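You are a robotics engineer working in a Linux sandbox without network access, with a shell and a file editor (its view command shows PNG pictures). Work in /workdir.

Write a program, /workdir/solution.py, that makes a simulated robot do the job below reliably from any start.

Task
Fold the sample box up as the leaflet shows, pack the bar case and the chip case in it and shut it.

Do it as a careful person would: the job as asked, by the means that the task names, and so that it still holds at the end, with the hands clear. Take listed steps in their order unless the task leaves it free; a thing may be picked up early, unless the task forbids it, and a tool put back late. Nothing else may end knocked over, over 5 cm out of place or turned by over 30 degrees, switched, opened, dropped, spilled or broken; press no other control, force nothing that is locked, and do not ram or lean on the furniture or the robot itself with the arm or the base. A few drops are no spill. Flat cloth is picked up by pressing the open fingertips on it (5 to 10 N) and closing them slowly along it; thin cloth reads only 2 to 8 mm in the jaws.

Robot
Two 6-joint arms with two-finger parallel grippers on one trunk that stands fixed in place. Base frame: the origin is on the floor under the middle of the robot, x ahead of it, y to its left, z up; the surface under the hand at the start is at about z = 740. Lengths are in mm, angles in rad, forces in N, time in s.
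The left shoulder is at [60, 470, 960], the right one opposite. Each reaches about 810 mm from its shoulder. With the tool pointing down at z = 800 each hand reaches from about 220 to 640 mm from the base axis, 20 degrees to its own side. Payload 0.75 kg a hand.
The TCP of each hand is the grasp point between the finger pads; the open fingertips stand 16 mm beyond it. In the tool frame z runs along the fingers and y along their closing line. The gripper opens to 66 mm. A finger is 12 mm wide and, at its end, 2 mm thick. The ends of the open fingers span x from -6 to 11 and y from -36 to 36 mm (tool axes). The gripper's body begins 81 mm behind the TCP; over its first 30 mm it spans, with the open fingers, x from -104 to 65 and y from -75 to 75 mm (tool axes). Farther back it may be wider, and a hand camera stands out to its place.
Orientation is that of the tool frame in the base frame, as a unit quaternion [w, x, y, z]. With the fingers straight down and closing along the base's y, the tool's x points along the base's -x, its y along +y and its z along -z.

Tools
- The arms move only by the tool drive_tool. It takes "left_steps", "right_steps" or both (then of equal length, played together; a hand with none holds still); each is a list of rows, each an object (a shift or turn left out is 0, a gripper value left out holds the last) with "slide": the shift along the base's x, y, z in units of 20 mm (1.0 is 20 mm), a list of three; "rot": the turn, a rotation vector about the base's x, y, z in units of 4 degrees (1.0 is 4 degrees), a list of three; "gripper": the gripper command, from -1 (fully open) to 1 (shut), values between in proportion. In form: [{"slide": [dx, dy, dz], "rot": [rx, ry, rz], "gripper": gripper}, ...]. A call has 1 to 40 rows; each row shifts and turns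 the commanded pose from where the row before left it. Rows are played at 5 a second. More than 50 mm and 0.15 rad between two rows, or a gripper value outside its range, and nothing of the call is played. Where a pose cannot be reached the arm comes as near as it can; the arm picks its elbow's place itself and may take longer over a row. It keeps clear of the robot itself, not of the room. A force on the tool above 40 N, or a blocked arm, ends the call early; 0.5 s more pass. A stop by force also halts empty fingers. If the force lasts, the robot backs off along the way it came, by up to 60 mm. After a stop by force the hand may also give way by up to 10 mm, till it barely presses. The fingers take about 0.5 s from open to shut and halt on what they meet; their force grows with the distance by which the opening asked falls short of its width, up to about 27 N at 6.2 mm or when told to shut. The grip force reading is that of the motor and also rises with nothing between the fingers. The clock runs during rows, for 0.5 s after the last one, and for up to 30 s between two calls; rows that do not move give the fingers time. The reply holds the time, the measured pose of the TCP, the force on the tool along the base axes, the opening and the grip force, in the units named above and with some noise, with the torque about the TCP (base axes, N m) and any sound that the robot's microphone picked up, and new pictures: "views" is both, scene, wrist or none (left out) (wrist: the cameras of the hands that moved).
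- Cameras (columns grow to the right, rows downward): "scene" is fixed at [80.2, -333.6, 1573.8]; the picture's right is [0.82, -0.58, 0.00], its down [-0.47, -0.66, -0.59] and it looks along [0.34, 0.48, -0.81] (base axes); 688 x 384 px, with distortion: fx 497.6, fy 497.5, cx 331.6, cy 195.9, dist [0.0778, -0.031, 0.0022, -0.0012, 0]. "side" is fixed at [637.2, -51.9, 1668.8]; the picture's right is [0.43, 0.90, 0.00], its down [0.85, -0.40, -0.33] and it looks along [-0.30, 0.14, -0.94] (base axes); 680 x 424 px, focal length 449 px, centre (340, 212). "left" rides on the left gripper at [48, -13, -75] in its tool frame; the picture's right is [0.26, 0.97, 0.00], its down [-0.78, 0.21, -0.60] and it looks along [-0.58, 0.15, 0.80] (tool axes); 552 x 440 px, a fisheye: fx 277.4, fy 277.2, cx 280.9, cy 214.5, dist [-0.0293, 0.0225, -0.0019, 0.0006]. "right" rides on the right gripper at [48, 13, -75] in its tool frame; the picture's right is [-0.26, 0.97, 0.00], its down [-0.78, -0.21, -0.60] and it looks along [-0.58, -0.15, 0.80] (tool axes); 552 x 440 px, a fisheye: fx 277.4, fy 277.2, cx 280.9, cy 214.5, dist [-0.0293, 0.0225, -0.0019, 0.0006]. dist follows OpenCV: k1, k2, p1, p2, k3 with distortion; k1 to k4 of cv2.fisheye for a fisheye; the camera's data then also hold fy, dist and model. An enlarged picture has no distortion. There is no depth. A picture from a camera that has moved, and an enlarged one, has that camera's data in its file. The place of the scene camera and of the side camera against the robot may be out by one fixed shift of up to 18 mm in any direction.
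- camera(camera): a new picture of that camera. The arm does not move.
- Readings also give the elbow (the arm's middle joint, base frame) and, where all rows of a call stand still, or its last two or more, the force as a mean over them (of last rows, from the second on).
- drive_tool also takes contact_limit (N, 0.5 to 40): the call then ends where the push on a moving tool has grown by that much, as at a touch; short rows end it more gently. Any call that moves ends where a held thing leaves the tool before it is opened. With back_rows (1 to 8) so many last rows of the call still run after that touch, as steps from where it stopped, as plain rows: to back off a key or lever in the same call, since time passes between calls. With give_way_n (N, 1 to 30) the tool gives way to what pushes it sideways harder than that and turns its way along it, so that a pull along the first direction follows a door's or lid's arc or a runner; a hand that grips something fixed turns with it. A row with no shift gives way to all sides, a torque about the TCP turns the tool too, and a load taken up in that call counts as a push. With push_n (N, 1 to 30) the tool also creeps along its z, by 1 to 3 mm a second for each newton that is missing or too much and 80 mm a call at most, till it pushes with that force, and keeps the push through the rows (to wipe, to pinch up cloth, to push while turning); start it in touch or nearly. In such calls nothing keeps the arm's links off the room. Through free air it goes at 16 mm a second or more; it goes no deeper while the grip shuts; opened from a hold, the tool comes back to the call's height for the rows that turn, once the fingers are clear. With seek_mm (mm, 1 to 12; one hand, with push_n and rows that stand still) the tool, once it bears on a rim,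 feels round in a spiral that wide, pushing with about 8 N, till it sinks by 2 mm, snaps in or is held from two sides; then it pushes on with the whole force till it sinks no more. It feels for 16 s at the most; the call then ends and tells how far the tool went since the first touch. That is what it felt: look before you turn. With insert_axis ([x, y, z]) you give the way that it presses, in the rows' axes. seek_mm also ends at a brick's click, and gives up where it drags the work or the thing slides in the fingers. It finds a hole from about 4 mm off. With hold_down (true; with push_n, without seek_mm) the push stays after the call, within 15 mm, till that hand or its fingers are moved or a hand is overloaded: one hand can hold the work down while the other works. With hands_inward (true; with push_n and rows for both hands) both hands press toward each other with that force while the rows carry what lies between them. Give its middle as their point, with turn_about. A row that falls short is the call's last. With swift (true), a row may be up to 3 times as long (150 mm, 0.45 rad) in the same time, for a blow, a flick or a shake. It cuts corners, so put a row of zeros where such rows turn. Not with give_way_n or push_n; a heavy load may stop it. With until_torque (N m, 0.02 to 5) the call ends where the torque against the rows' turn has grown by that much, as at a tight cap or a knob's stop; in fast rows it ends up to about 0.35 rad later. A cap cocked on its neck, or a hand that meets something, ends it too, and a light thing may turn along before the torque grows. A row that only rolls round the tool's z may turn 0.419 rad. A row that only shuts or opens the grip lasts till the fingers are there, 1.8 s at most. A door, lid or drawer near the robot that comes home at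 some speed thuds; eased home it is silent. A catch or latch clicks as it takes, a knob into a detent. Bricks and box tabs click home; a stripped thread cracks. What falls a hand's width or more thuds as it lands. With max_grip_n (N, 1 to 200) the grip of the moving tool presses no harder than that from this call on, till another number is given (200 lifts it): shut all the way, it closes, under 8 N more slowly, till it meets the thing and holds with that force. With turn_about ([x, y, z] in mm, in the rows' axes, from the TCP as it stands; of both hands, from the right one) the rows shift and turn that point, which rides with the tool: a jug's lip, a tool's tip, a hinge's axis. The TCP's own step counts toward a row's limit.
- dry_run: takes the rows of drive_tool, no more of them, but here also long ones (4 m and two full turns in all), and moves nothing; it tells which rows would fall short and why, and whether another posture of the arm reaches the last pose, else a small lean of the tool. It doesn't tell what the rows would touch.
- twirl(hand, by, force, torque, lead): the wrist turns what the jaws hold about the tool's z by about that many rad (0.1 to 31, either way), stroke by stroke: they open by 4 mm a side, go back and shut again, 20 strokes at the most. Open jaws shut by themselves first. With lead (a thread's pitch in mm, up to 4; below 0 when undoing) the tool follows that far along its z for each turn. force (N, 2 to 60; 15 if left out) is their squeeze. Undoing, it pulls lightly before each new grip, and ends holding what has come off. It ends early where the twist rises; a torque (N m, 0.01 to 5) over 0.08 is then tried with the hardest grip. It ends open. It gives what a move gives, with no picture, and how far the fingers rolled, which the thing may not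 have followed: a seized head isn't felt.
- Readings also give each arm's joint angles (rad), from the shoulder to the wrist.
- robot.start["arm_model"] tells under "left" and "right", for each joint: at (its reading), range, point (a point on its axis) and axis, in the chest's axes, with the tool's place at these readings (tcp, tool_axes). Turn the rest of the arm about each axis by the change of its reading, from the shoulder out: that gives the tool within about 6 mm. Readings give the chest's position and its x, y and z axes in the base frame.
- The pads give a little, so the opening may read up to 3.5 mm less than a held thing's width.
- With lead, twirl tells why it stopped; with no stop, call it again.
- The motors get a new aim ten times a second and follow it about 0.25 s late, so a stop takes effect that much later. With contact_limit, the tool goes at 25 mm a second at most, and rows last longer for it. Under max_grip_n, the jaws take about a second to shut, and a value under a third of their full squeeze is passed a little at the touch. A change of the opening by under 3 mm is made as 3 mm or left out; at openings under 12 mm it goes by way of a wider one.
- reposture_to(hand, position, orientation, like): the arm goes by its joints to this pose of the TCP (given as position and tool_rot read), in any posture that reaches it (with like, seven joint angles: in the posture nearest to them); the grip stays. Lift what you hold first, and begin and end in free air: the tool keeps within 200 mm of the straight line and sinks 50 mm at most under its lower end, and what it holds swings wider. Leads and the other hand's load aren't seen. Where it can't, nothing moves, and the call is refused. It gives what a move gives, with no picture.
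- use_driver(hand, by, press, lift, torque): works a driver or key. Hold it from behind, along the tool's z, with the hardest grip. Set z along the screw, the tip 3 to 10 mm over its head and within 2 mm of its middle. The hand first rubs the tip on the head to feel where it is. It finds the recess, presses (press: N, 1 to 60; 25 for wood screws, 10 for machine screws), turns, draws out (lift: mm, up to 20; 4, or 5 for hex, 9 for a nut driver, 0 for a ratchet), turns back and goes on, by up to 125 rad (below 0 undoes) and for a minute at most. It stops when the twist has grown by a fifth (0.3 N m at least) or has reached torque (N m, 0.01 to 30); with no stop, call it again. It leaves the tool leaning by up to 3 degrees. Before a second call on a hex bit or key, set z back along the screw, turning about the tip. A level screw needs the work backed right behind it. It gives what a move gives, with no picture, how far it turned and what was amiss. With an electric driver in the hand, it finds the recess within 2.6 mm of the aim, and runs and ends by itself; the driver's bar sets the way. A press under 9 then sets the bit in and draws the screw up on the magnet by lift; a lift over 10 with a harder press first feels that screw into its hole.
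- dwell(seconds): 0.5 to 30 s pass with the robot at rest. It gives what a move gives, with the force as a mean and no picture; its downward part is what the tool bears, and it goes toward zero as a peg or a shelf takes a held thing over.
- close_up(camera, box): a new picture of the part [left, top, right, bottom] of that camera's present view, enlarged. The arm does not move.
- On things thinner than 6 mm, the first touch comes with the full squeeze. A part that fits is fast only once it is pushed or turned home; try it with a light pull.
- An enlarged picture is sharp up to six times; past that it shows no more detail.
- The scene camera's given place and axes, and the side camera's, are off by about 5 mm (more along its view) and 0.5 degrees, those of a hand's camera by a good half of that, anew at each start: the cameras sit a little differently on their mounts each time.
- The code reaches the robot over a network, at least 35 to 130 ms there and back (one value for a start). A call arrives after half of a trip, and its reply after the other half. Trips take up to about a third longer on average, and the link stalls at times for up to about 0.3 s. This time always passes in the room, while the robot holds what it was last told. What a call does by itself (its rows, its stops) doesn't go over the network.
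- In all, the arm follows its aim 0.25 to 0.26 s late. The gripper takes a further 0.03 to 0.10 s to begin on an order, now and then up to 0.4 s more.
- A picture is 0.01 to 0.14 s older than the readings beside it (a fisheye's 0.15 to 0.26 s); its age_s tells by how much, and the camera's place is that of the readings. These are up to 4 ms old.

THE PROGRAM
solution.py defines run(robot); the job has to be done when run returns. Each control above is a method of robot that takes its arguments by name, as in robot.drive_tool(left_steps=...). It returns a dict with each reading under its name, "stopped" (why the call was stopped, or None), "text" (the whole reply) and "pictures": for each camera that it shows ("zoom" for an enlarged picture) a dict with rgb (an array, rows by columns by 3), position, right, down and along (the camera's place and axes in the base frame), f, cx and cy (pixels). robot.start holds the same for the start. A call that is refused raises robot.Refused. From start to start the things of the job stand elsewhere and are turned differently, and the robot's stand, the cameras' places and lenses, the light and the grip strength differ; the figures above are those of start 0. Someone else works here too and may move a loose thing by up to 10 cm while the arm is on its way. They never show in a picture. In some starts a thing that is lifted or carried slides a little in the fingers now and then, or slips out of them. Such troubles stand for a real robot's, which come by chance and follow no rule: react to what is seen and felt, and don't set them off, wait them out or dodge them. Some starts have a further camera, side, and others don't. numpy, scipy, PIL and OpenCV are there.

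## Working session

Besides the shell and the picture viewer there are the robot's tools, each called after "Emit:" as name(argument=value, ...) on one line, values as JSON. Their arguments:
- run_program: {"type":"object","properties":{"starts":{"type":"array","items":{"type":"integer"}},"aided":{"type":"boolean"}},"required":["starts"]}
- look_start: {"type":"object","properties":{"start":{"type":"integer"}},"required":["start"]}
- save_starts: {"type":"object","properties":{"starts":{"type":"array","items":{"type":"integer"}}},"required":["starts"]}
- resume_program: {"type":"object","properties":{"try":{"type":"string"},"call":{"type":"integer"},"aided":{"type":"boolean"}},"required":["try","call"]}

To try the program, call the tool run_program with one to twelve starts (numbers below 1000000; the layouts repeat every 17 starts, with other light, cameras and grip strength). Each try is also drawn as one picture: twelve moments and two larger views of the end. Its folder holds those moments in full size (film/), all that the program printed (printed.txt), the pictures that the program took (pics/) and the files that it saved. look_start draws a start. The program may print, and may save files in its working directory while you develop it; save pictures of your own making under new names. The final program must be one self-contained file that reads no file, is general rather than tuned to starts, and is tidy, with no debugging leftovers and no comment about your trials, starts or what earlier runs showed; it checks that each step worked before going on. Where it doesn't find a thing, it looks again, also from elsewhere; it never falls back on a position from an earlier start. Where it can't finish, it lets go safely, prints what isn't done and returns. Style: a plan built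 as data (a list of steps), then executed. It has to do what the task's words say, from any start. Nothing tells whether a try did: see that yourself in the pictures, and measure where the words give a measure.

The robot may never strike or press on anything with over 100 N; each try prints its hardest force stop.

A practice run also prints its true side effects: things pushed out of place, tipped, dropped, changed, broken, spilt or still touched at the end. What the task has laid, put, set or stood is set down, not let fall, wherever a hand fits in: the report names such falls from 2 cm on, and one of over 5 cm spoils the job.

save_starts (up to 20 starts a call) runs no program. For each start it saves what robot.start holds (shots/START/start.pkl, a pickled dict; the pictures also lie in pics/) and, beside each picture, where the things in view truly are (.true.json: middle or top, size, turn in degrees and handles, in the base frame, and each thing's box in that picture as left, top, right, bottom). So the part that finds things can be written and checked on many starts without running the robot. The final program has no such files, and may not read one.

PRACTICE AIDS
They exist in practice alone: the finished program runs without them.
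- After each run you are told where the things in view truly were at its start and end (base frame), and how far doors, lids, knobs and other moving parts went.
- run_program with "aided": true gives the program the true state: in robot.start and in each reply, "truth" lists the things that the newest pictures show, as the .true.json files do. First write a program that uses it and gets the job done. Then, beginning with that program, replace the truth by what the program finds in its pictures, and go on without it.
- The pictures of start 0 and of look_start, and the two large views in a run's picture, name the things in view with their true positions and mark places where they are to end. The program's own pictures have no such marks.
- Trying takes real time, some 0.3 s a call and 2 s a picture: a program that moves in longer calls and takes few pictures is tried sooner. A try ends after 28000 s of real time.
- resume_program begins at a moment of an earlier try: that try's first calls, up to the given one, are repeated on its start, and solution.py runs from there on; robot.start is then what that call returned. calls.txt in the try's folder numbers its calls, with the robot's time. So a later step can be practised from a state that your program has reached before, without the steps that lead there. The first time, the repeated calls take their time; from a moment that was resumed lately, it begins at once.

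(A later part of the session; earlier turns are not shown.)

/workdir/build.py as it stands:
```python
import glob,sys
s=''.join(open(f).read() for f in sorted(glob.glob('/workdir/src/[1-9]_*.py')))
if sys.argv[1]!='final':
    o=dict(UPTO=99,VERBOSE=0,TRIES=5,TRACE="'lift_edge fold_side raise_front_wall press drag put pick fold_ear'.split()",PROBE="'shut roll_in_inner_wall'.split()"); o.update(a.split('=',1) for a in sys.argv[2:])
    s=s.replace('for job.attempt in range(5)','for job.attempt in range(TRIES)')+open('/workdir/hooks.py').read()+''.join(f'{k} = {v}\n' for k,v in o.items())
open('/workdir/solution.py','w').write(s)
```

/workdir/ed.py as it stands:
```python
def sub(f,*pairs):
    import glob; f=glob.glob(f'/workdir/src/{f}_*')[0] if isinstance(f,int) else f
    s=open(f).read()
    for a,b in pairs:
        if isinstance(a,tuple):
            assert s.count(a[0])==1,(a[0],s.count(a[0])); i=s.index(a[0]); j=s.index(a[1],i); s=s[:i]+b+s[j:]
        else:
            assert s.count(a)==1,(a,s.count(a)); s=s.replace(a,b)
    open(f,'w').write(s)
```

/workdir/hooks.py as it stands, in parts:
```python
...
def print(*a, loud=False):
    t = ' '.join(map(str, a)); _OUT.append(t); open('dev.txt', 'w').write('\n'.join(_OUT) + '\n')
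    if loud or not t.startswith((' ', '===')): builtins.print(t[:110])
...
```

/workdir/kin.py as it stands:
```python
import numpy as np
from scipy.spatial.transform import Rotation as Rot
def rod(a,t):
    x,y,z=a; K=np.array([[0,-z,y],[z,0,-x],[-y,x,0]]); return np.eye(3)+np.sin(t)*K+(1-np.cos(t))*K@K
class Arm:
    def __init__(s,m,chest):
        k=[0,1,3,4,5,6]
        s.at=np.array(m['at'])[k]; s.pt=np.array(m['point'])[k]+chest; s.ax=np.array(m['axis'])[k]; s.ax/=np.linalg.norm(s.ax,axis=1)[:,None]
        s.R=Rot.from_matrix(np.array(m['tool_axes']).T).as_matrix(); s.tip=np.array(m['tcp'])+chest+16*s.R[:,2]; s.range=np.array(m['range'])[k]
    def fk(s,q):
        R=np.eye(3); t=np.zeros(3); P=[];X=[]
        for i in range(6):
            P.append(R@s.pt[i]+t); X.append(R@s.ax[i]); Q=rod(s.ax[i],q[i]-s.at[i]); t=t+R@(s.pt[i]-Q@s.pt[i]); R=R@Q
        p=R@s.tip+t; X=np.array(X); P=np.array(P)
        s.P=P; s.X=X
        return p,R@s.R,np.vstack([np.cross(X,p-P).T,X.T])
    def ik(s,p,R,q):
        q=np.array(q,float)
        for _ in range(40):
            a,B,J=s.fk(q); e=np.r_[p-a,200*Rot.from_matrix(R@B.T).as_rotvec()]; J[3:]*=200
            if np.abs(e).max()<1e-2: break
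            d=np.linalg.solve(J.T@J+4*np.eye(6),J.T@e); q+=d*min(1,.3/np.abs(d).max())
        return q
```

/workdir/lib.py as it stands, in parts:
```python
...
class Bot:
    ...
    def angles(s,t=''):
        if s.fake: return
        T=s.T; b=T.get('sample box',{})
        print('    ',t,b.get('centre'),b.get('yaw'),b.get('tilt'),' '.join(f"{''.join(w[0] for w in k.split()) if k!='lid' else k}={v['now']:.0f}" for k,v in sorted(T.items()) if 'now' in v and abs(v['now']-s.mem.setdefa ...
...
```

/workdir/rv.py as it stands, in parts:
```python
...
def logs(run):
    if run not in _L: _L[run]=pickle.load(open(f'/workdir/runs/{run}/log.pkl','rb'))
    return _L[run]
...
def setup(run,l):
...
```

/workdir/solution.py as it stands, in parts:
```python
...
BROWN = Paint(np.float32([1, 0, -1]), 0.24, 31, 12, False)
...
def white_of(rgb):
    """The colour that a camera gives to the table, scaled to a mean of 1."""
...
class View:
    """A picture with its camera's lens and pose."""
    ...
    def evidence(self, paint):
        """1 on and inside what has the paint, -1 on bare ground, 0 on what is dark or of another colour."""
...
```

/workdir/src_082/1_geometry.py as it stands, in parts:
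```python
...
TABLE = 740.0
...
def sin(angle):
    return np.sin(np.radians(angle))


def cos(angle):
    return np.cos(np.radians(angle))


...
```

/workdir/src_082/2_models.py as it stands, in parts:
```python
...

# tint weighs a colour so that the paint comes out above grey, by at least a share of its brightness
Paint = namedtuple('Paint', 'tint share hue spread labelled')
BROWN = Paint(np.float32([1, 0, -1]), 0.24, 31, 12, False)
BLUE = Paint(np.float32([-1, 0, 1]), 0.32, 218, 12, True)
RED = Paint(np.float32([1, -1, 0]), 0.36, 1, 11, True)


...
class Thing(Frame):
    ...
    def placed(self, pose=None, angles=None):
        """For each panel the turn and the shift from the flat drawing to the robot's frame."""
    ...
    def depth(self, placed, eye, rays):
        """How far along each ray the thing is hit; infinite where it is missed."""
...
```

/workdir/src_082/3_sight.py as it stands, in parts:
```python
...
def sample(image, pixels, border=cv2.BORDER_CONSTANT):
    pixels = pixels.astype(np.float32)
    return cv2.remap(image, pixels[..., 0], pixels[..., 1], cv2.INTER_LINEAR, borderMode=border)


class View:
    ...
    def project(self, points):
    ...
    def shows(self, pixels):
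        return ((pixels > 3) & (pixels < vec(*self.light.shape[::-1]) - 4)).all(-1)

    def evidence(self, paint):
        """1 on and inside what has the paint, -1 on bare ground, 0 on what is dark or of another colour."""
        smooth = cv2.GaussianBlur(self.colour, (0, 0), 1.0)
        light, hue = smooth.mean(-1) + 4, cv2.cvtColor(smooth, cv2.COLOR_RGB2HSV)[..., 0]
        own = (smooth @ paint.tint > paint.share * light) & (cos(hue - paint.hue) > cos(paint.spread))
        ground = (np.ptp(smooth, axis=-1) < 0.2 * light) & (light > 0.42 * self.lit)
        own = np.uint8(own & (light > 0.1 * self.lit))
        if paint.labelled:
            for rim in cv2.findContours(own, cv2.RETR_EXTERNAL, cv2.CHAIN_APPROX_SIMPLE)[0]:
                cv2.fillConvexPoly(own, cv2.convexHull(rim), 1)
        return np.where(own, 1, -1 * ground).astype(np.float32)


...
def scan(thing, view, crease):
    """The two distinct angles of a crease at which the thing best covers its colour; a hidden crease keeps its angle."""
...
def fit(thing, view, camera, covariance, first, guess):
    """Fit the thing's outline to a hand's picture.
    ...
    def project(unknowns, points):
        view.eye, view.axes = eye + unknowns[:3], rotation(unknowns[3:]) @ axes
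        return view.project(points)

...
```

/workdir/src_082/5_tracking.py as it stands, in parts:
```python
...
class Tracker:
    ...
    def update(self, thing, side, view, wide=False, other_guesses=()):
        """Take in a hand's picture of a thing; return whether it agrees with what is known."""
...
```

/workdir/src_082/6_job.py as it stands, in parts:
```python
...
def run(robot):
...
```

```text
truly, at the end (base frame, mm): sample box middle [357.0, 5.0, 741.0], turned -1.0 degrees; bar case middle [354.0, 2.0, 751.0], turned -179.0 degrees; sample box inside top [357.0, 6.0, 743.0], turned -1.0 degrees; chip case middle [359.0, 3.0, 767.0], turned 1.0 degrees; sample box wall top middle [356.0, -49.0, 799.0], turned to 94.8 degrees (shut 90.0, open 0.0); sample box back wall middle [358.0, 62.0, 771.0], turned to 88.0 degrees (shut 90.0, open 0.0); sample box left back ear middle [316.0, 59.0, 770.0], turned to 89.5 degrees (shut 90.0, open 0.0); sample box front wall middle [356.0, -52.0, 771.0], turned to 89.6 degrees (shut 90.0, open 0.0); sample box right back ear middle [399.0, 58.0, 770.0], turned to 89.5 degrees (shut 90.0, open 0.0); sample box inner wall middle [356.0, -45.0, 770.0], turned to 85.0 degrees (shut 90.0, open 0.0); sample box lid flap middle [356.0, -41.0, 769.0], turned to 83.4 degrees (shut 90.0, open 0.0); sample box lid middle [357.0, 12.0, 796.0], turned to 95.6 degrees (shut 90.0, open 0.0); sample box left lid wing middle [290.0, 11.0, 776.0], turned to 91.3 degrees (shut 90.0, open 0.0); sample box left side middle [286.0, 6.0, 771.0], turned to 90.5 degrees (shut 90.0, open 0.0); sample box right lid wing middle [423.0, 10.0, 776.0], turned to 91.7 degrees (shut 90.0, open 0.0); sample box right side middle [428.0, 4.0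, 771.0], turned to 90.5 degrees (shut 90.0, open 0.0)
truly, parts that move: sample box inner wall turns from 90 (shut) to 0 (open) degrees: -0 at the start, -0 to 104.1 on the way, 85 at the end; sample box wall top turns from 90 (shut) to 0 (open) degrees: -0 at the start, -0.8 to 97.6 on the way, 94.8 at the end; sample box left side turns from 90 (shut) to 0 (open) degrees: -0 at the start, -0 to 149.6 on the way, 90.5 at the end; sample box left front ear turns from 90 (shut) to 0 (open) degrees: -0 at the start, -31.6 to 153.1 on the way, 89.6 at the end; sample box left back ear turns from 90 (shut) to 0 (open) degrees: 0 at the start, -32 to 153.3 on the way, 89.5 at the end; sample box front wall turns from 90 (shut) to 0 (open) degrees: -0 at the start, -3.3 to 90.5 on the way, 89.6 at the end; sample box right front ear turns from 90 (shut) to 0 (open) degrees: -0 at the start, -15.7 to 153.7 on the way, 89.6 at the end; sample box back wall turns from 90 (shut) to 0 (open) degrees: -0 at the start, -0.6 to 90.5 on the way, 88 at the end
raise the back wall: stopped in row 2 (left hand): the force on the tool passed its limit at 40 N (the readings are from after the stop)
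pack the chip case: the sample box is not as it was
shut the box: the lid is caught on the way down
The box is folded, packed and shut.

start 999983: the program ran to its end; ended at 1001 s after 528 calls; force stops 0; side effects: none; picture: runs/083_start999983/film.png
truly, at the start (base frame, mm): sample box middle [267.0, 46.0, 741.0], turned 36.0 degrees; bar case middle [317.0, -196.0, 748.0], turned -127.0 degrees; sample box inside top [266.0, 47.0, 743.0], turned 36.0 degrees; chip case middle [479.0, -71.0, 748.0], turned -40.0 degrees; sample box inner wall middle [355.0, -76.0, 741.0], turned to -0.0 degrees (shut 90.0, open 0.0); sample box back wall middle [217.0, 115.0, 741.0], turned to -0.0 degrees (shut 90.0, open 0.0); sample box right back ear middle [301.0, 171.0, 741.0], turned to 0.0 degrees (shut 90.0, open 0.0); sample box right side middle [349.0, 104.0, 741.0], turned to -0.0 degrees (shut 90.0, open 0.0); sample box wall top middle [336.0, -50.0, 741.0], turned to -0.0 degrees (shut 90.0, open 0.0); sample box lid middle [170.0, 181.0, 741.0], turned to -0.0 degrees (shut 90.0, open 0.0); sample box left front ear middle [234.0, -80.0, 741.0], turned to -0.0 degrees (shut 90.0, open 0.0); sample box right lid wing middle [240.0, 234.0, 741.0], turned to 0.0 degrees (shut 90.0, open 0.0); sample box front wall middle [318.0, -24.0, 741.0], turned to -0.0 degrees (shut 90.0, open 0.0); sample box left back ear middle [138.0, 54.0, 741.0], turned to 0.0 degrees (shut 90.0, open 0.0); sample box left side middle [186.0, -13.0, 741.0], turned to -0.0 degrees (shut 90.0, open 0.0); sample box right front ear middle [397.0, 37.0, 741.0], turned to -0.0 degrees (shut 90.0, open 0.0)
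truly, at the end (base frame, mm): sample box middle [360.0, 1.0, 741.0], turned 0.0 degrees; bar case middle [357.0, 3.0, 751.0], turned 1.0 degrees; sample box inside top [360.0, 2.0, 743.0], turned 0.0 degrees; chip case middle [360.0, 3.0, 767.0], turned 1.0 degrees; sample box wall top middle [360.0, -53.0, 799.0], turned to 94.1 degrees (shut 90.0, open 0.0); leaflet middle [597.0, 258.0, 873.0], turned -78.0 degrees; sample box front wall middle [360.0, -56.0, 771.0], turned to 89.5 degrees (shut 90.0, open 0.0); sample box left front ear middle [318.0, -53.0, 771.0], turned to 89.6 degrees (shut 90.0, open 0.0); sample box back wall middle [360.0, 58.0, 771.0], turned to 88.0 degrees (shut 90.0, open 0.0); sample box left back ear middle [318.0, 54.0, 771.0], turned to 89.5 degrees (shut 90.0, open 0.0); sample box inner wall middle [360.0, -49.0, 770.0], turned to 85.2 degrees (shut 90.0, open 0.0); sample box right front ear middle [402.0, -53.0, 771.0], turned to 89.6 degrees (shut 90.0, open 0.0); sample box right back ear middle [402.0, 54.0, 771.0], turned to 89.5 degrees (shut 90.0, open 0.0); sample box lid middle [360.0, 8.0, 797.0], turned to 95.2 degrees (shut 90.0, open 0.0); sample box left lid wing middle [294.0, 6.0, 777.0], turned to 94.7 degrees (shut 90.0, open 0.0); sample box left side middle [288.0, 0.0, 771.0], turned to 89.8 degrees (shut 90.0, open 0.0)
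truly, parts that move: sample box inner wall turns from 90 (shut) to 0 (open) degrees: -0 at the start, -0 to 105.4 on the way, 85.2 at the end; sample box back wall turns from 90 (shut) to 0 (open) degrees: -0 at the start, -0.6 to 90.5 on the way, 88 at the end; sample box right back ear turns from 90 (shut) to 0 (open) degrees: 0 at the start, -14 to 153.8 on the way, 89.5 at the end; sample box right side turns from 90 (shut) to 0 (open) degrees: -0 at the start, -0 to 143.2 on the way, 89.8 at the end; sample box wall top turns from 90 (shut) to 0 (open) degrees: -0 at the start, -0.8 to 97.4 on the way, 94.1 at the end; sample box lid turns from 90 (shut) to 0 (open) degrees: -0 at the start, -0.1 to 95.2 on the way, 95.2 at the end; sample box left front ear turns from 90 (shut) to 0 (open) degrees: -0 at the start, -27.8 to 153.4 on the way, 89.6 at the end; sample box right lid wing turns from 90 (shut) to 0 (open) degrees: 0 at the start, -0.5 to 157.7 on the way, 92.8 at the end
The box is folded, packed and shut.
```

```bash
cd /workdir; sed -n 95,175p runs/083_start316/calls.txt | tr '\n' ';'; echo; ls runs/083_start316/pics/*.png | tr '\n' ' ' | sed 's#runs/083_start316/pics/##g'; cat mont.py | head -30
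```

```text
95 130.6 s drive_tool;96 131.4 s drive_tool;97 132.7 s drive_tool;98 134.3 s drive_tool;99 135.4 s drive_tool;100 137.0 s drive_tool;101 142.7 s drive_tool;102 142.8 s camera;103 143.2 s camera;104 149.9 s drive_tool;105 150.0 s camera;106 151.4 s drive_tool;107 152.2 s drive_tool;108 153.1 s drive_tool;109 153.9 s drive_tool;110 155.2 s drive_tool;111 161.6 s drive_tool;112 161.8 s camera;113 163.3 s drive_tool;114 164.2 s drive_tool;115 165.0 s drive_tool;116 165.8 s drive_tool;117 170.3 s drive_tool;118 171.1 s drive_tool;119 172.8 s drive_tool;120 179.3 s drive_tool;121 180.3 s drive_tool;122 181.9 s drive_tool;123 188.4 s drive_tool;124 188.6 s camera;125 188.9 s camera;126 194.8 s drive_tool;127 194.9 s camera;128 196.3 s drive_tool;129 197.2 s drive_tool;130 198.4 s drive_tool;131 200.9 s drive_tool;132 202.0 s drive_tool;133 203.6 s drive_tool;134 209.3 s drive_tool;135 209.4 s camera;136 209.8 s camera;137 215.7 s drive_tool;138 215.8 s camera;139 217.2 s drive_tool;140 218.0 s drive_tool;141 218.9 s drive_tool;142 219.7 s drive_tool;143 221.0 s drive_tool;144 222.3 s drive_tool;145 223.4 s drive_tool;146 225.0 s drive_tool;147 230.7 s drive_tool;148 230.8 s camera;149 231.2 s camera;150 233.4 s drive_tool;151 233.5 s camera;152 237.2 s drive_tool;153 237.3 s camera;154 241.9 s drive_tool;155 242.0 s camera;156 245.5 s drive_tool;157 245.6 s camera;158 251.5 s drive_tool;159 251.6 s camera;160 255.0 s drive_tool;161 257.1 s drive_tool;162 257.2 s camera;163 260.6 s drive_tool;164 260.8 s camera;165 265.4 s drive_tool;166 265.6 s camera;167 269.0 s drive_tool;168 269.1 s camera;169 274.9 s drive_tool;170 275.1 s camera;171 278.5 s drive_tool;172 278.6 s camera;173 279.1 s camera;174 285.5 s drive_tool;175 285.6 s camera;
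000_left.png 000_right.png 000_scene.png 000_side.png 004_scene.png 005_right.png 006_left.png 007_side.png 009_left.png 012_left.png 014_left.png 018_right.png 020_right.png 023_right.png 025_scene.png 026_right.png 027_left.png 028_side.png 030_right.png 034_right.png 046_left.png 047_right.png 048_scene.png 049_right.png 050_left.png 051_side.png 053_right.png 058_right.png 069_right.png 071_right.png 077_right.png 089_right.png 092_left.png 093_right.png 096_left.png 106_left.png 107_right.png 110_right.png 122_left.png 123_right.png 125_right.png 134_left.png 148_left.png 149_right.png 152_right.png 161_left.png 162_right.png 164_right.png 175_left.png 176_right.png 179_left.png 181_left.png 183_left.png 185_left.png 188_left.png 191_right.png 193_right.png 196_right.png 198_right.png 200_right.png 202_left.png 203_right.png 206_right.png 213_left.png 222_left.png 230_left.png 240_left.png 241_right.png 242_left.png 243_right.png 245_right.png 256_left.png 257_right.png 259_right.png 270_left.png 280_left.png 281_right.png 282_left.png 283_right.png 285_right.png 297_left.png 308_left.png 309_right.png 310_left.png 311_right.png 314_right.png 322_left.png 323_right.png 325_right.png 338_left.png import sys
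from PIL import Image
def mont(files,out,cols=2,rot=0,scale=1.0):
    ims=[Image.open(f).convert('RGB').rotate(rot,expand=True) for f in files]
    ims=[i.resize((int(i.width*scale),int(i.height*scale)),Image.LANCZOS) for i in ims]
    w=max(i.width for i in ims);h=max(i.height for i in ims)
    rows=(len(ims)+cols-1)//cols
    M=Image.new('RGB',(w*cols,h*rows))
    for k,i in enumerate(ims): M.paste(i,((k%cols)*w,(k//cols)*h))
    M.save(out)
if __name__=='__main__':
    mont(sys.argv[5:],sys.argv[1],int(sys.argv[2]),int(sys.argv[3]),float(sys.argv[4]))
```

```bash
cd /workdir; P=runs/083_start316/pics; python3 mont.py a.png 3 0 1 $P/213_left.png $P/222_left.png $P/230_left.png $P/240_left.png $P/241_right.png $P/270_left.png; sed -n 176,200p runs/083_start316/calls.txt | tr '\n' ';'
```

```text
176 287.0 s drive_tool;177 287.9 s drive_tool;178 288.7 s drive_tool;179 289.5 s drive_tool;180 290.8 s drive_tool;181 293.2 s drive_tool;182 293.3 s camera;183 294.9 s drive_tool;184 295.8 s drive_tool;185 296.8 s drive_tool;186 298.5 s drive_tool;187 303.9 s drive_tool;188 305.1 s drive_tool;189 307.2 s drive_tool;190 307.3 s camera;191 309.0 s drive_tool;192 310.3 s drive_tool;193 313.9 s drive_tool;194 315.2 s drive_tool;195 325.8 s dwell;196 328.8 s drive_tool;197 328.9 s camera;198 330.8 s drive_tool;199 332.5 s drive_tool;200 333.9 s drive_tool;
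```

View /workdir/a.png

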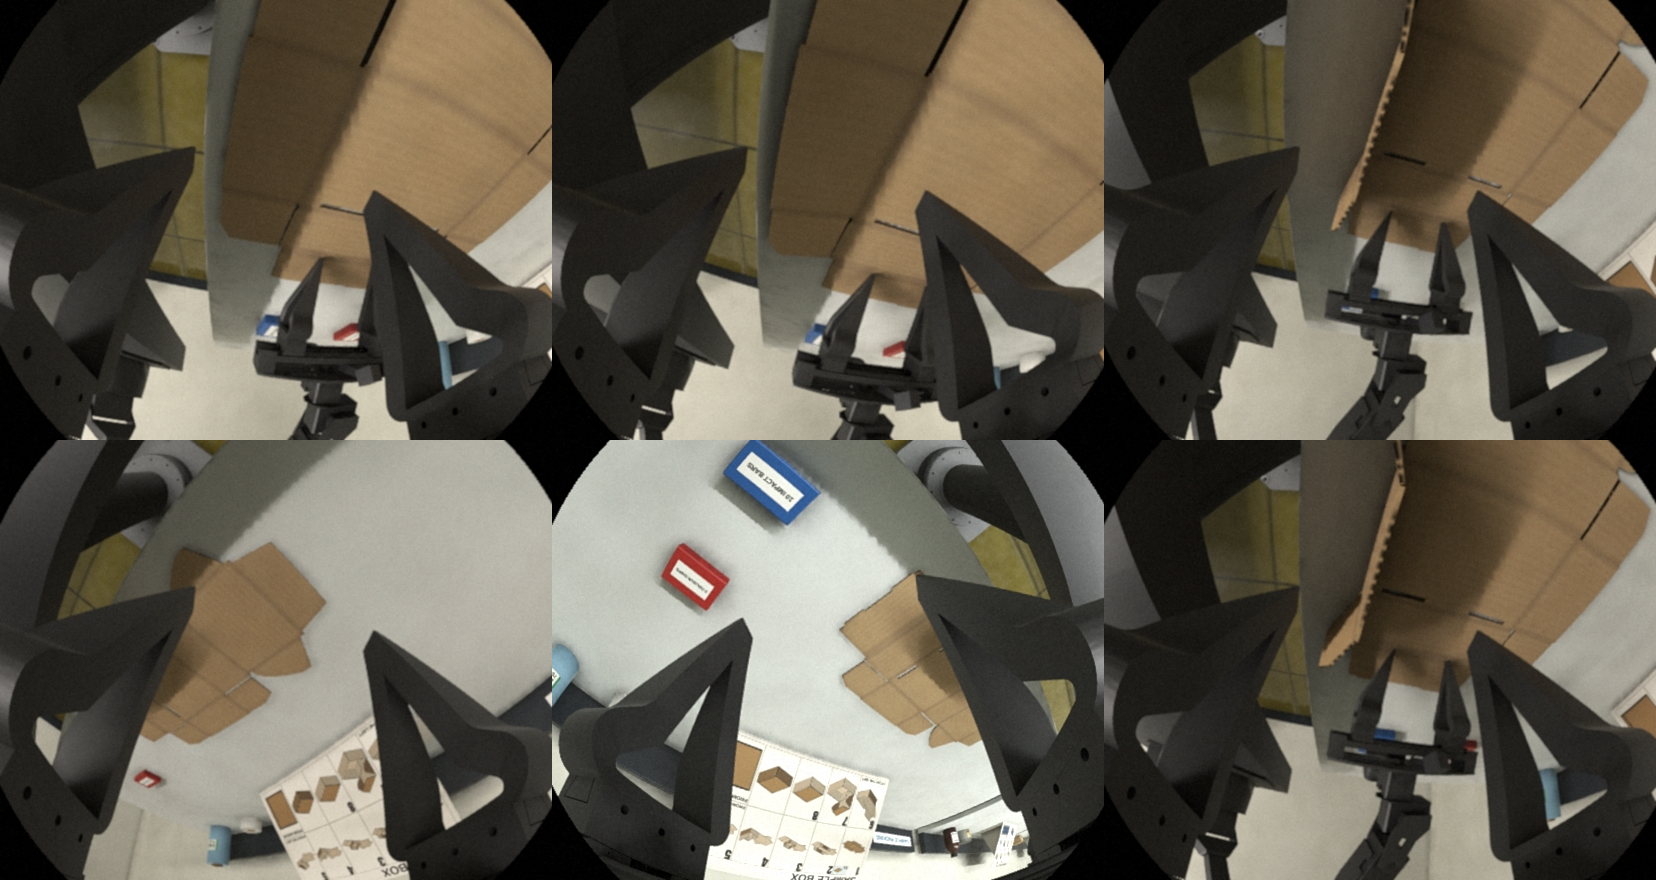

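```bash
cd /workdir; cat lib.py | head -5; cat ev.py | head -60; python3 - <<'E'
import cv2,numpy as np,json
from solution import *
P='runs/083_start316/pics/'
def load(n):
    s=json.load(open(P+n+'.json')); s['rgb']=cv2.imread(P+n+'.png')[...,::-1].copy(); return s
w=white_of(load('000_left')['rgb']); print(w)
out=[]
for n in ('230_left','270_left','213_left'):
    s=load(n); v=View(s,w); e=v.evidence(BROWN)
    share=(v.colour@BROWN.tint)/v.light
    out.append(np.vstack([cv2.cvtColor(np.uint8(127+127*e),cv2.COLOR_GRAY2BGR),cv2.applyColorMap(np.uint8(np.clip(share/0.8,0,1)*255),cv2.COLORMAP_JET)]))
    if n=='230_left':
        print(v.lit)
        for x in range(185,330,8): print(x,v.colour[120,x].round(),share[120,x].round(2))
cv2.imwrite('a.png',np.hstack(out))
E
```

```text
import numpy as np, cv2, pickle, glob, re
from scipy.spatial.transform import Rotation as Rot
from dev import project
from kin import Arm
np.set_printoptions(precision=1,suppress=True,linewidth=200)
# replay all logged fits, also with the thing displaced
from rv import *
import time
rng=np.random.default_rng(0); R=[]
for run in sys.argv[2:]:
    for l in logs(run)[0][::int(sys.argv[1])]:
        tr=l['truth'].get(l['name'])
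        if l['wide'] or not tr or norm(l['pose'][:2]-tr['centre'][:2])>14 or abs((l['pose'][2]-tr['yaw']+90)%180-90)>6: continue
        t,v,cam,prior=setup(run,l); r=fit(t,v,cam,prior); a=rng.uniform(0,6.3); d=rng.uniform(20,90)*vec(np.cos(a),np.sin(a),0); t.pose=t.pose+d; q=fit(t,v,cam,prior)
        R.append((run,l['n'],l['name'][:3],r.found,r.against,q.found,q.against,round(norm(d)),round(norm((d+q.change[:3]-r.change[:3])[:2]))))
pickle.dump(R,open(f'/tmp/ev_{sys.argv[2]}.pkl','wb'))
print('good, worst:',*[(x[0][-3:],*map(int,x[1:2]+x[3:5])) for x in sorted(R,key=lambda x:-x[4]/(x[3]+20))[:8]])
print('good, fewest:',*[(x[0][-3:],x[2],*map(int,x[1:2]+x[3:5])) for x in sorted(R,key=lambda x:x[3])[:5]])
print('moved, best:',*[(x[0][-3:],x[2],*map(int,x[1:2]+x[5:])) for x in sorted([x for x in R if x[8]>6],key=lambda x:x[6]/(x[5]+20))[:12]], len(R))
[1.0310265 1.0162547 0.9527189]
173.17482
185 [72. 68. 60.] 0.16
193 [77. 72. 65.] 0.16
201 [80. 75. 66.] 0.18
209 [82. 76. 66.] 0.21
217 [84. 78. 67.] 0.21
225 [79. 73. 61.] 0.24
233 [78. 71. 60.] 0.24
241 [80. 70. 60.] 0.26
249 [74. 65. 55.] 0.28
257 [71. 63. 53.] 0.28
265 [62. 56. 47.] 0.25
273 [127. 105.  81.] 0.42
281 [39. 31. 19.] 0.6
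289 [44. 35. 22.] 0.58
297 [50. 40. 26.] 0.57
305 [52. 42. 27.] 0.57
313 [53. 42. 28.] 0.56
321 [59. 47. 31.] 0.56
329 [64. 50. 33.] 0.59
```

View /workdir/a.png

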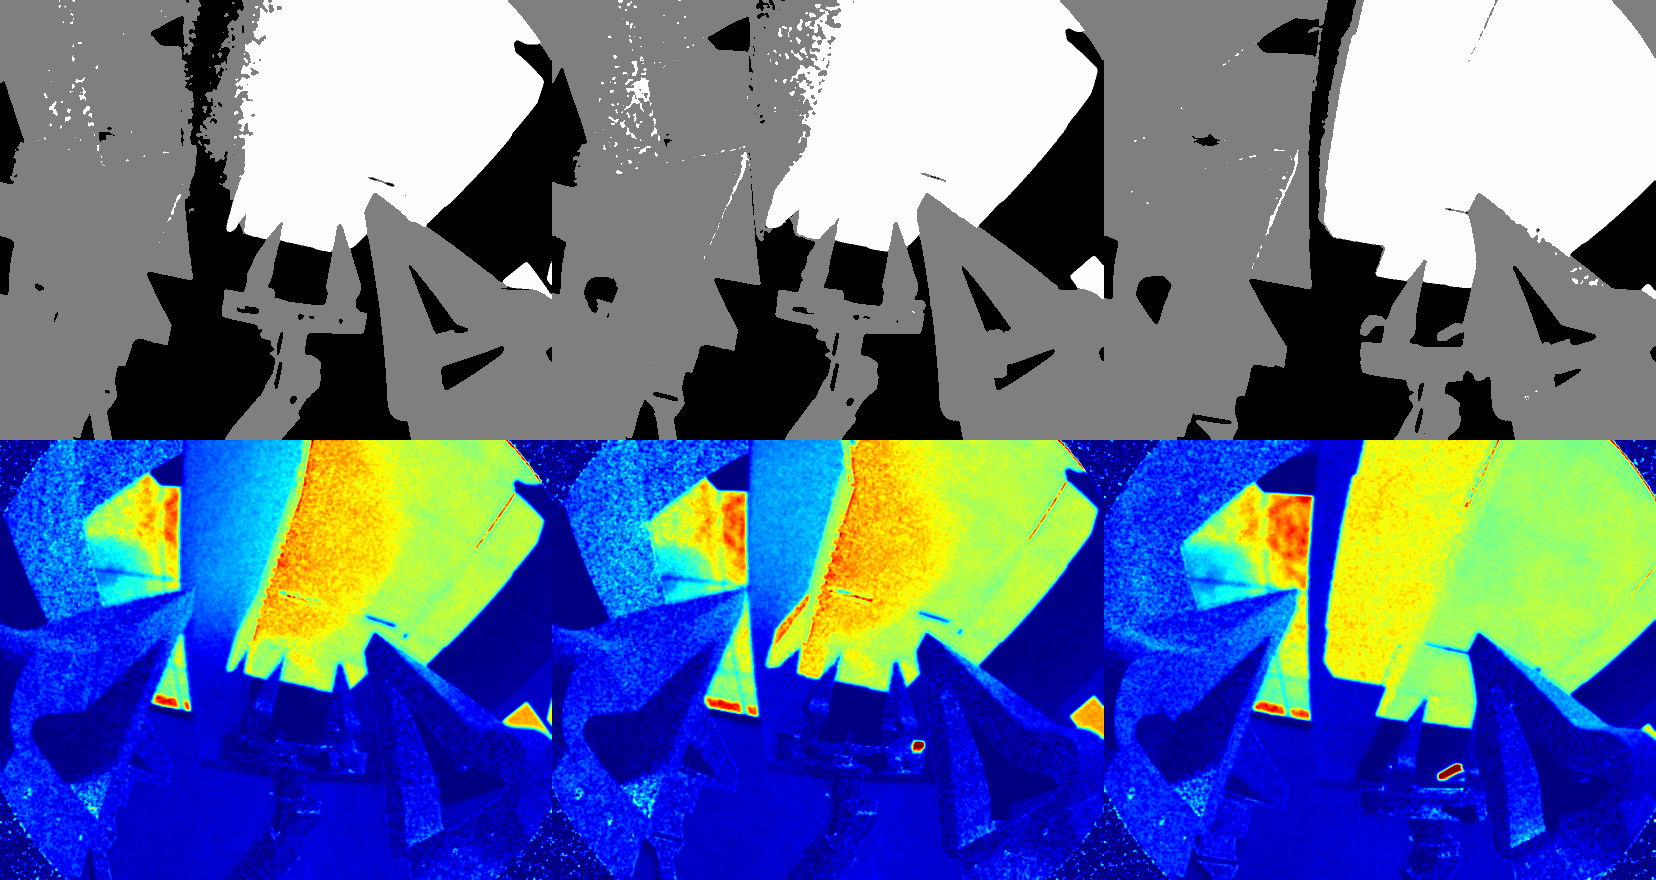

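```bash
cd /workdir; cat rv.py | head -40; cat > shade.py <<'E'
from rv import *
import glob,multiprocessing as mp
def one(run):
    C=[];G=[]
    L=[l for l in logs(run)[0] if l['name']=='sample box' and l['ok']]
    for l in L[::3]:
        t,v,cam,prior=setup(run,l); ch=l['fit'][0]; t.pose=t.pose+ch[:3]; t.angles.update(l['fit'][2]); v.eye,v.axes=cam(ch[3:9])
        a,d=np.meshgrid(np.arange(-1.2,1.2,0.02),np.arange(-0.9,0.9,0.02))
        rays=np.dstack([np.sin(a)*np.cos(d),np.sin(d),np.cos(a)*np.cos(d)]).reshape(-1,3)@v.axes.T
        m=np.uint8(np.isfinite(t.depth(t.placed(),v.eye,rays)).reshape(a.shape))
        px=v.project(v.eye+rays).reshape(*a.shape,2); ok=v.shows(px)
        sm=cv2.GaussianBlur(v.colour,(0,0),1.0); c=sample(sm,px); li=c.mean(-1)+4; hue=sample(cv2.cvtColor(sm,cv2.COLOR_RGB2HSV)[...,0],px)
        sh=(c@BROWN.tint)/li; ok&=(cos(hue-31)>cos(12))&(li>.1*v.lit)&(sh>.15)
        g=(v.eye+rays*((TABLE-v.eye[2])/np.minimum(rays[:,2:],-.01))).reshape(*a.shape,3)
        inside=cv2.erode(m,np.ones((5,5)))>0; out=(cv2.dilate(m,np.ones((7,7)))==0)&(cv2.dilate(m,np.ones((25,25)))>0)&(g[...,0]>215)&(g[...,0]<520)
        C.append(np.c_[li/v.lit,sh][ok&inside]); G.append(np.c_[li/v.lit,sh][ok&out])
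    C=np.vstack(C);G=np.vstack(G); C=C[C[:,1]>.24]
    f=lambda A,lo,hi,p: np.percentile(A[(A[:,0]>=lo)&(A[:,0]<hi),1],p) if ((A[:,0]>=lo)&(A[:,0]<hi)).sum()>30 else np.zeros(len(p))
    return run[-9:],' card '+' | '.join(' '.join(f'{100*x:.0f}' for x in f(C,lo,hi,[2,10,50])) for lo,hi in((.15,.35),(.35,.55),(.55,.75),(.75,2)))+'   ground '+' | '.join(' '.join(f'{100*x:.0f}' for x in f(G,lo,hi,[90,99])) for lo,hi in((.2,.35),(.35,.55),(.55,.75)))
if __name__=='__main__':
    runs=[d[5:-8] for d in sorted(glob.glob('runs/07[6-9]*/log.pkl'))]
    with mp.Pool(6) as p:
        for r in p.map(one,runs[::2]): print(*r)
E
timeout 550 python3 shade.py 2>&1 | tail -30
```

```text
# replay logged fits: python3 rv.py run n n ... ; draws to a.png
import glob,pickle,sys,json
exec(''.join(open(f).read() for f in sorted(glob.glob('/workdir/src/[123]_*.py'))))
from dev import load
from tv import sheet
np.set_printoptions(precision=1,suppress=True,linewidth=200)
def things(): return {'sample box':sample_box(),'bar case':case('bar case',95,50,BLUE),'chip case':case('chip case',80,52,RED)}
_L={}
def logs(run):
    if run not in _L: _L[run]=pickle.load(open(f'/workdir/runs/{run}/log.pkl','rb'))
    return _L[run]
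def picfile(run,n):
    fs=[f[:-4] for f in sorted(glob.glob(f'/workdir/runs/{run}/pics/*.png')) if '/000_' not in f]; cs=[int(x.split()[0]) for x in open(f'/workdir/runs/{run}/calls.txt') if x.split()[-1]=='camera']
    return fs[cs.index(n)-len(cs)]
def setup(run,l):
    L,M=logs(run); side=l['side']; shot=load(picfile(run,l['n']))
    t=things()[l['name']]; t.pose=l['pose'].copy(); t.mirror=l['mirror']; t.angles=dict(l['angles']); t.doubts=dict(l['doubts'])
    arm=Arm(M['arm_model'][side],vec(*M['chest position'])); v=View(shot,l['white']); told,seat=l['told'],l['seat']
    axes=Rotation.from_matrix(v.axes@told[1].T).as_matrix(); q=arm.solve(v.eye-axes@told[0],axes)+l['errors']
    def cam(e):
        p,R,_=arm.forward(q+e); return p+R@seat[0],R@seat[1]
    k=list(things()).index(l['name']); ch=np.r_[np.arange(3)+12+3*k,np.arange(6)+6*(side=='right')]
    prior=l['cov'][np.ix_(ch,ch)]+np.diag([0]*3+[.003**2]*6); v.eye,v.axes=cam(0)
    return t,v,cam,prior
def show(t,v,r,scale=1):
    pl=t.placed(t.pose+r.change[:3],r.angles); seen,px,n,outer=visible_edges(t,v,pl); off,found=outline_offsets(t,v,px,n,3); ev=v.evidence(t.paint)
    i,o=sample(ev,px+n*vec(-5,5)[:,None,None]); im=v.shot['rgb'].copy(); e=np.dstack([np.uint8(ev*110+120)]*3)
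    for m in (im,e):
        for p,ou,f,a,b in zip(px,outer,found,i,o):
            cv2.circle(m,tuple(np.int32(p*16)),20,(0,255,255) if not ou else (0,255,0) if f else (255,0,0) if a<-.5 else (255,0,255) if b>.5 else (0,0,255),-1,shift=4)
    return im,e
if __name__=='__main__':
    ims=[]
    for a in sys.argv[1:]:
        if 'start' in a: run=a; continue
        l=[l for l in logs(run)[0] if l['n']==int(a)][0]; t,v,cam,prior=setup(run,l); r=fit(t,v,cam,prior,np.zeros(3),{}); print(run,a,r.found,r.against,r.change[:3],{k:round(x) for k,x in r.angles.items()})
        ims+=show(t,v,r)
    sheet(ims,4,scale=.8)
multiprocessing.pool.RemoteTraceback: 
"""
Traceback (most recent call last):
  File "/workdir/shade.py", line 16, in one
    C.append(np.c_[li/v.lit,sh][ok&inside]); G.append(np.c_[li/v.lit,sh][ok&out])
             ~~~~~~~~~~~~~~~~~~^^^^^^^^^^^
IndexError: boolean index did not match indexed array along axis 1; size of axis is 240 but size of corresponding boolean axis is 120
"""

The above exception was the direct cause of the following exception:

Traceback (most recent call last):
  File "/workdir/shade.py", line 23, in <module>
    for r in p.map(one,runs[::2]): print(*r)
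             ~~~~~^^^^^^^^^^^^^^^
IndexError: boolean index did not match indexed array along axis 1; size of axis is 240 but size of corresponding boolean axis is 120
```

```bash
cd /workdir; sed -i 's/np.c_\[li\/v.lit,sh\]/np.dstack([li\/v.lit,sh])/g' shade.py; timeout 560 python3 shade.py 2>&1 | tail -30
```

```text
6_start55  card 27 43 55 | 31 35 45 | 41 42 43 | 0 0 0   ground 0 0 | 0 0 | 0 0
7_start69  card 25 33 52 | 36 40 44 | 38 40 41 | 0 0 0   ground 21 23 | 0 0 | 0 0
7_start71  card 33 44 48 | 30 40 45 | 38 40 42 | 38 40 42   ground 0 0 | 0 0 | 0 0
7_start74  card 25 35 52 | 35 40 43 | 39 41 42 | 40 40 42   ground 21 25 | 0 0 | 0 0
7_start76  card 25 33 51 | 36 41 43 | 39 41 43 | 40 42 43   ground 21 22 | 0 0 | 0 0
7_start78  card 25 32 48 | 34 41 44 | 40 41 43 | 40 41 43   ground 31 37 | 0 0 | 0 0
7_start83  card 26 38 48 | 38 41 44 | 40 41 43 | 0 0 0   ground 19 22 | 0 0 | 0 0
8_start73  card 26 32 48 | 35 41 44 | 39 41 43 | 41 42 43   ground 26 28 | 0 0 | 0 0
8_start81  card 25 31 49 | 36 41 44 | 39 40 42 | 0 0 0   ground 20 24 | 0 0 | 0 0
8_start84  card 25 35 54 | 37 41 44 | 40 41 43 | 40 41 42   ground 22 24 | 0 0 | 0 0
8_start86  card 26 38 52 | 38 41 44 | 39 41 43 | 0 0 0   ground 23 26 | 0 0 | 0 0
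8_start94  card 33 44 49 | 34 40 45 | 37 39 41 | 37 39 40   ground 0 0 | 0 0 | 0 0
9_start87  card 25 31 49 | 34 38 43 | 37 39 44 | 41 43 44   ground 32 60 | 0 0 | 0 0
9_start91  card 25 31 48 | 32 39 44 | 38 39 41 | 39 40 42   ground 24 27 | 0 0 | 0 0
9_start95  card 25 33 54 | 37 41 44 | 40 42 43 | 41 42 43   ground 21 23 | 0 0 | 0 0
```

```bash
cd /workdir; PYTHONPATH=. python3 - <<'E'
from ed import sub
sub(2,("""# tint weighs a colour so that the paint comes out above grey, by at least a share of its brightness
Paint = namedtuple('Paint', 'tint share hue spread labelled')
BROWN = Paint(np.float32([1, 0, -1]), 0.24, 31, 12, False)
BLUE = Paint(np.float32([-1, 0, 1]), 0.32, 218, 12, True)
RED = Paint(np.float32([1, -1, 0]), 0.36, 1, 11, True)
""","""# tint weighs a colour so that the paint comes out above grey, by at least a share of its brightness;
# in shade it takes more to be card, as the card's own light tinges the table there
Paint = namedtuple('Paint', 'tint share share_in_shade hue spread labelled')
BROWN = Paint(np.float32([1, 0, -1]), 0.24, 0.34, 31, 12, False)
BLUE = Paint(np.float32([-1, 0, 1]), 0.32, 0.32, 218, 12, True)
RED = Paint(np.float32([1, -1, 0]), 0.36, 0.36, 1, 11, True)
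"""))
sub(3,("""        own = (smooth @ paint.tint > paint.share * light) & (cos(hue - paint.hue) > cos(paint.spread))
""","""        share = np.interp(light / self.lit, (0.55, 0.75), (paint.share_in_shade, paint.share))
        own = (smooth @ paint.tint > share * light) & (cos(hue - paint.hue) > cos(paint.spread))
"""))
E
cat > cmp.py <<'E'
from rv import *
import glob,multiprocessing as mp
def one(run):
    R=[]
    for l in logs(run)[0]:
        if l['name']!='sample box' or not l['ok']: continue
        cs=[c for c,d in l['doubts'].items() if d==8 and c in l['ta']]
        cs=[c for c in cs if 'side' in c] or cs
        if not cs or l['angles'][cs[0]]<0: continue
        t,v,cam,prior=setup(run,l); c=cs[0]; r=[]; t.angles[c]=l['ta'][c]
        for p in (BROWN._replace(share_in_shade=.24),BROWN):
            t.paint=p; r.append(scan(t,v,c)[0])
        f=[]
        for p in (BROWN._replace(share_in_shade=.24),BROWN):
            t,v,cam,prior=setup(run,l); t.paint=p; q=fit(t,v,cam,prior,np.zeros(3),{}); f+=[q.found,q.against]
        R.append((run,l['n'],c,l['ta'][c],*r,*f,l['fit'][2].get(c,0)))
    return R
if __name__=='__main__':
    runs=[d[5:-8] for d in sorted(glob.glob('runs/07[7-9]*/log.pkl'))]
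    with mp.Pool(6) as p: R=sum(p.map(one,runs),[])
    pickle.dump(R,open('/tmp/cmp.pkl','wb'))
    for c in sorted({r[2] for r in R}):
        A=np.array([r[3:] for r in R if r[2]==c],float); e=A[:,1:3]-A[:,:1]; g=A[:,-1]-A[:,0]
        print(f'{c:16}',len(A),'scan rms',np.sqrt((e**2).mean(0)),'min',e.min(0),'max',e.max(0),'against',A[:,[4,6]].mean(0),A[:,[4,6]].max(0),'found',A[:,3].min(),'fit err',np.percentile(g,[0,50,100]))
E
timeout 570 python3 cmp.py 2>&1 | tail -20
```

```text
(no output)
```

```bash
cd /workdir; nproc; sed -i 's/mp.Pool(6)/mp.Pool(int(__import__("os").cpu_count()))/; s/p.map(one,runs)/p.map(one,runs[::2],1)/' cmp.py; (OMP_NUM_THREADS=1 OPENBLAS_NUM_THREADS=1 python3 cmp.py > cmp.txt 2>&1 &) ; python3 build.py dev "PROBE=['shut']" "TRACE=['fold_side','put']"
```

```text
2
```

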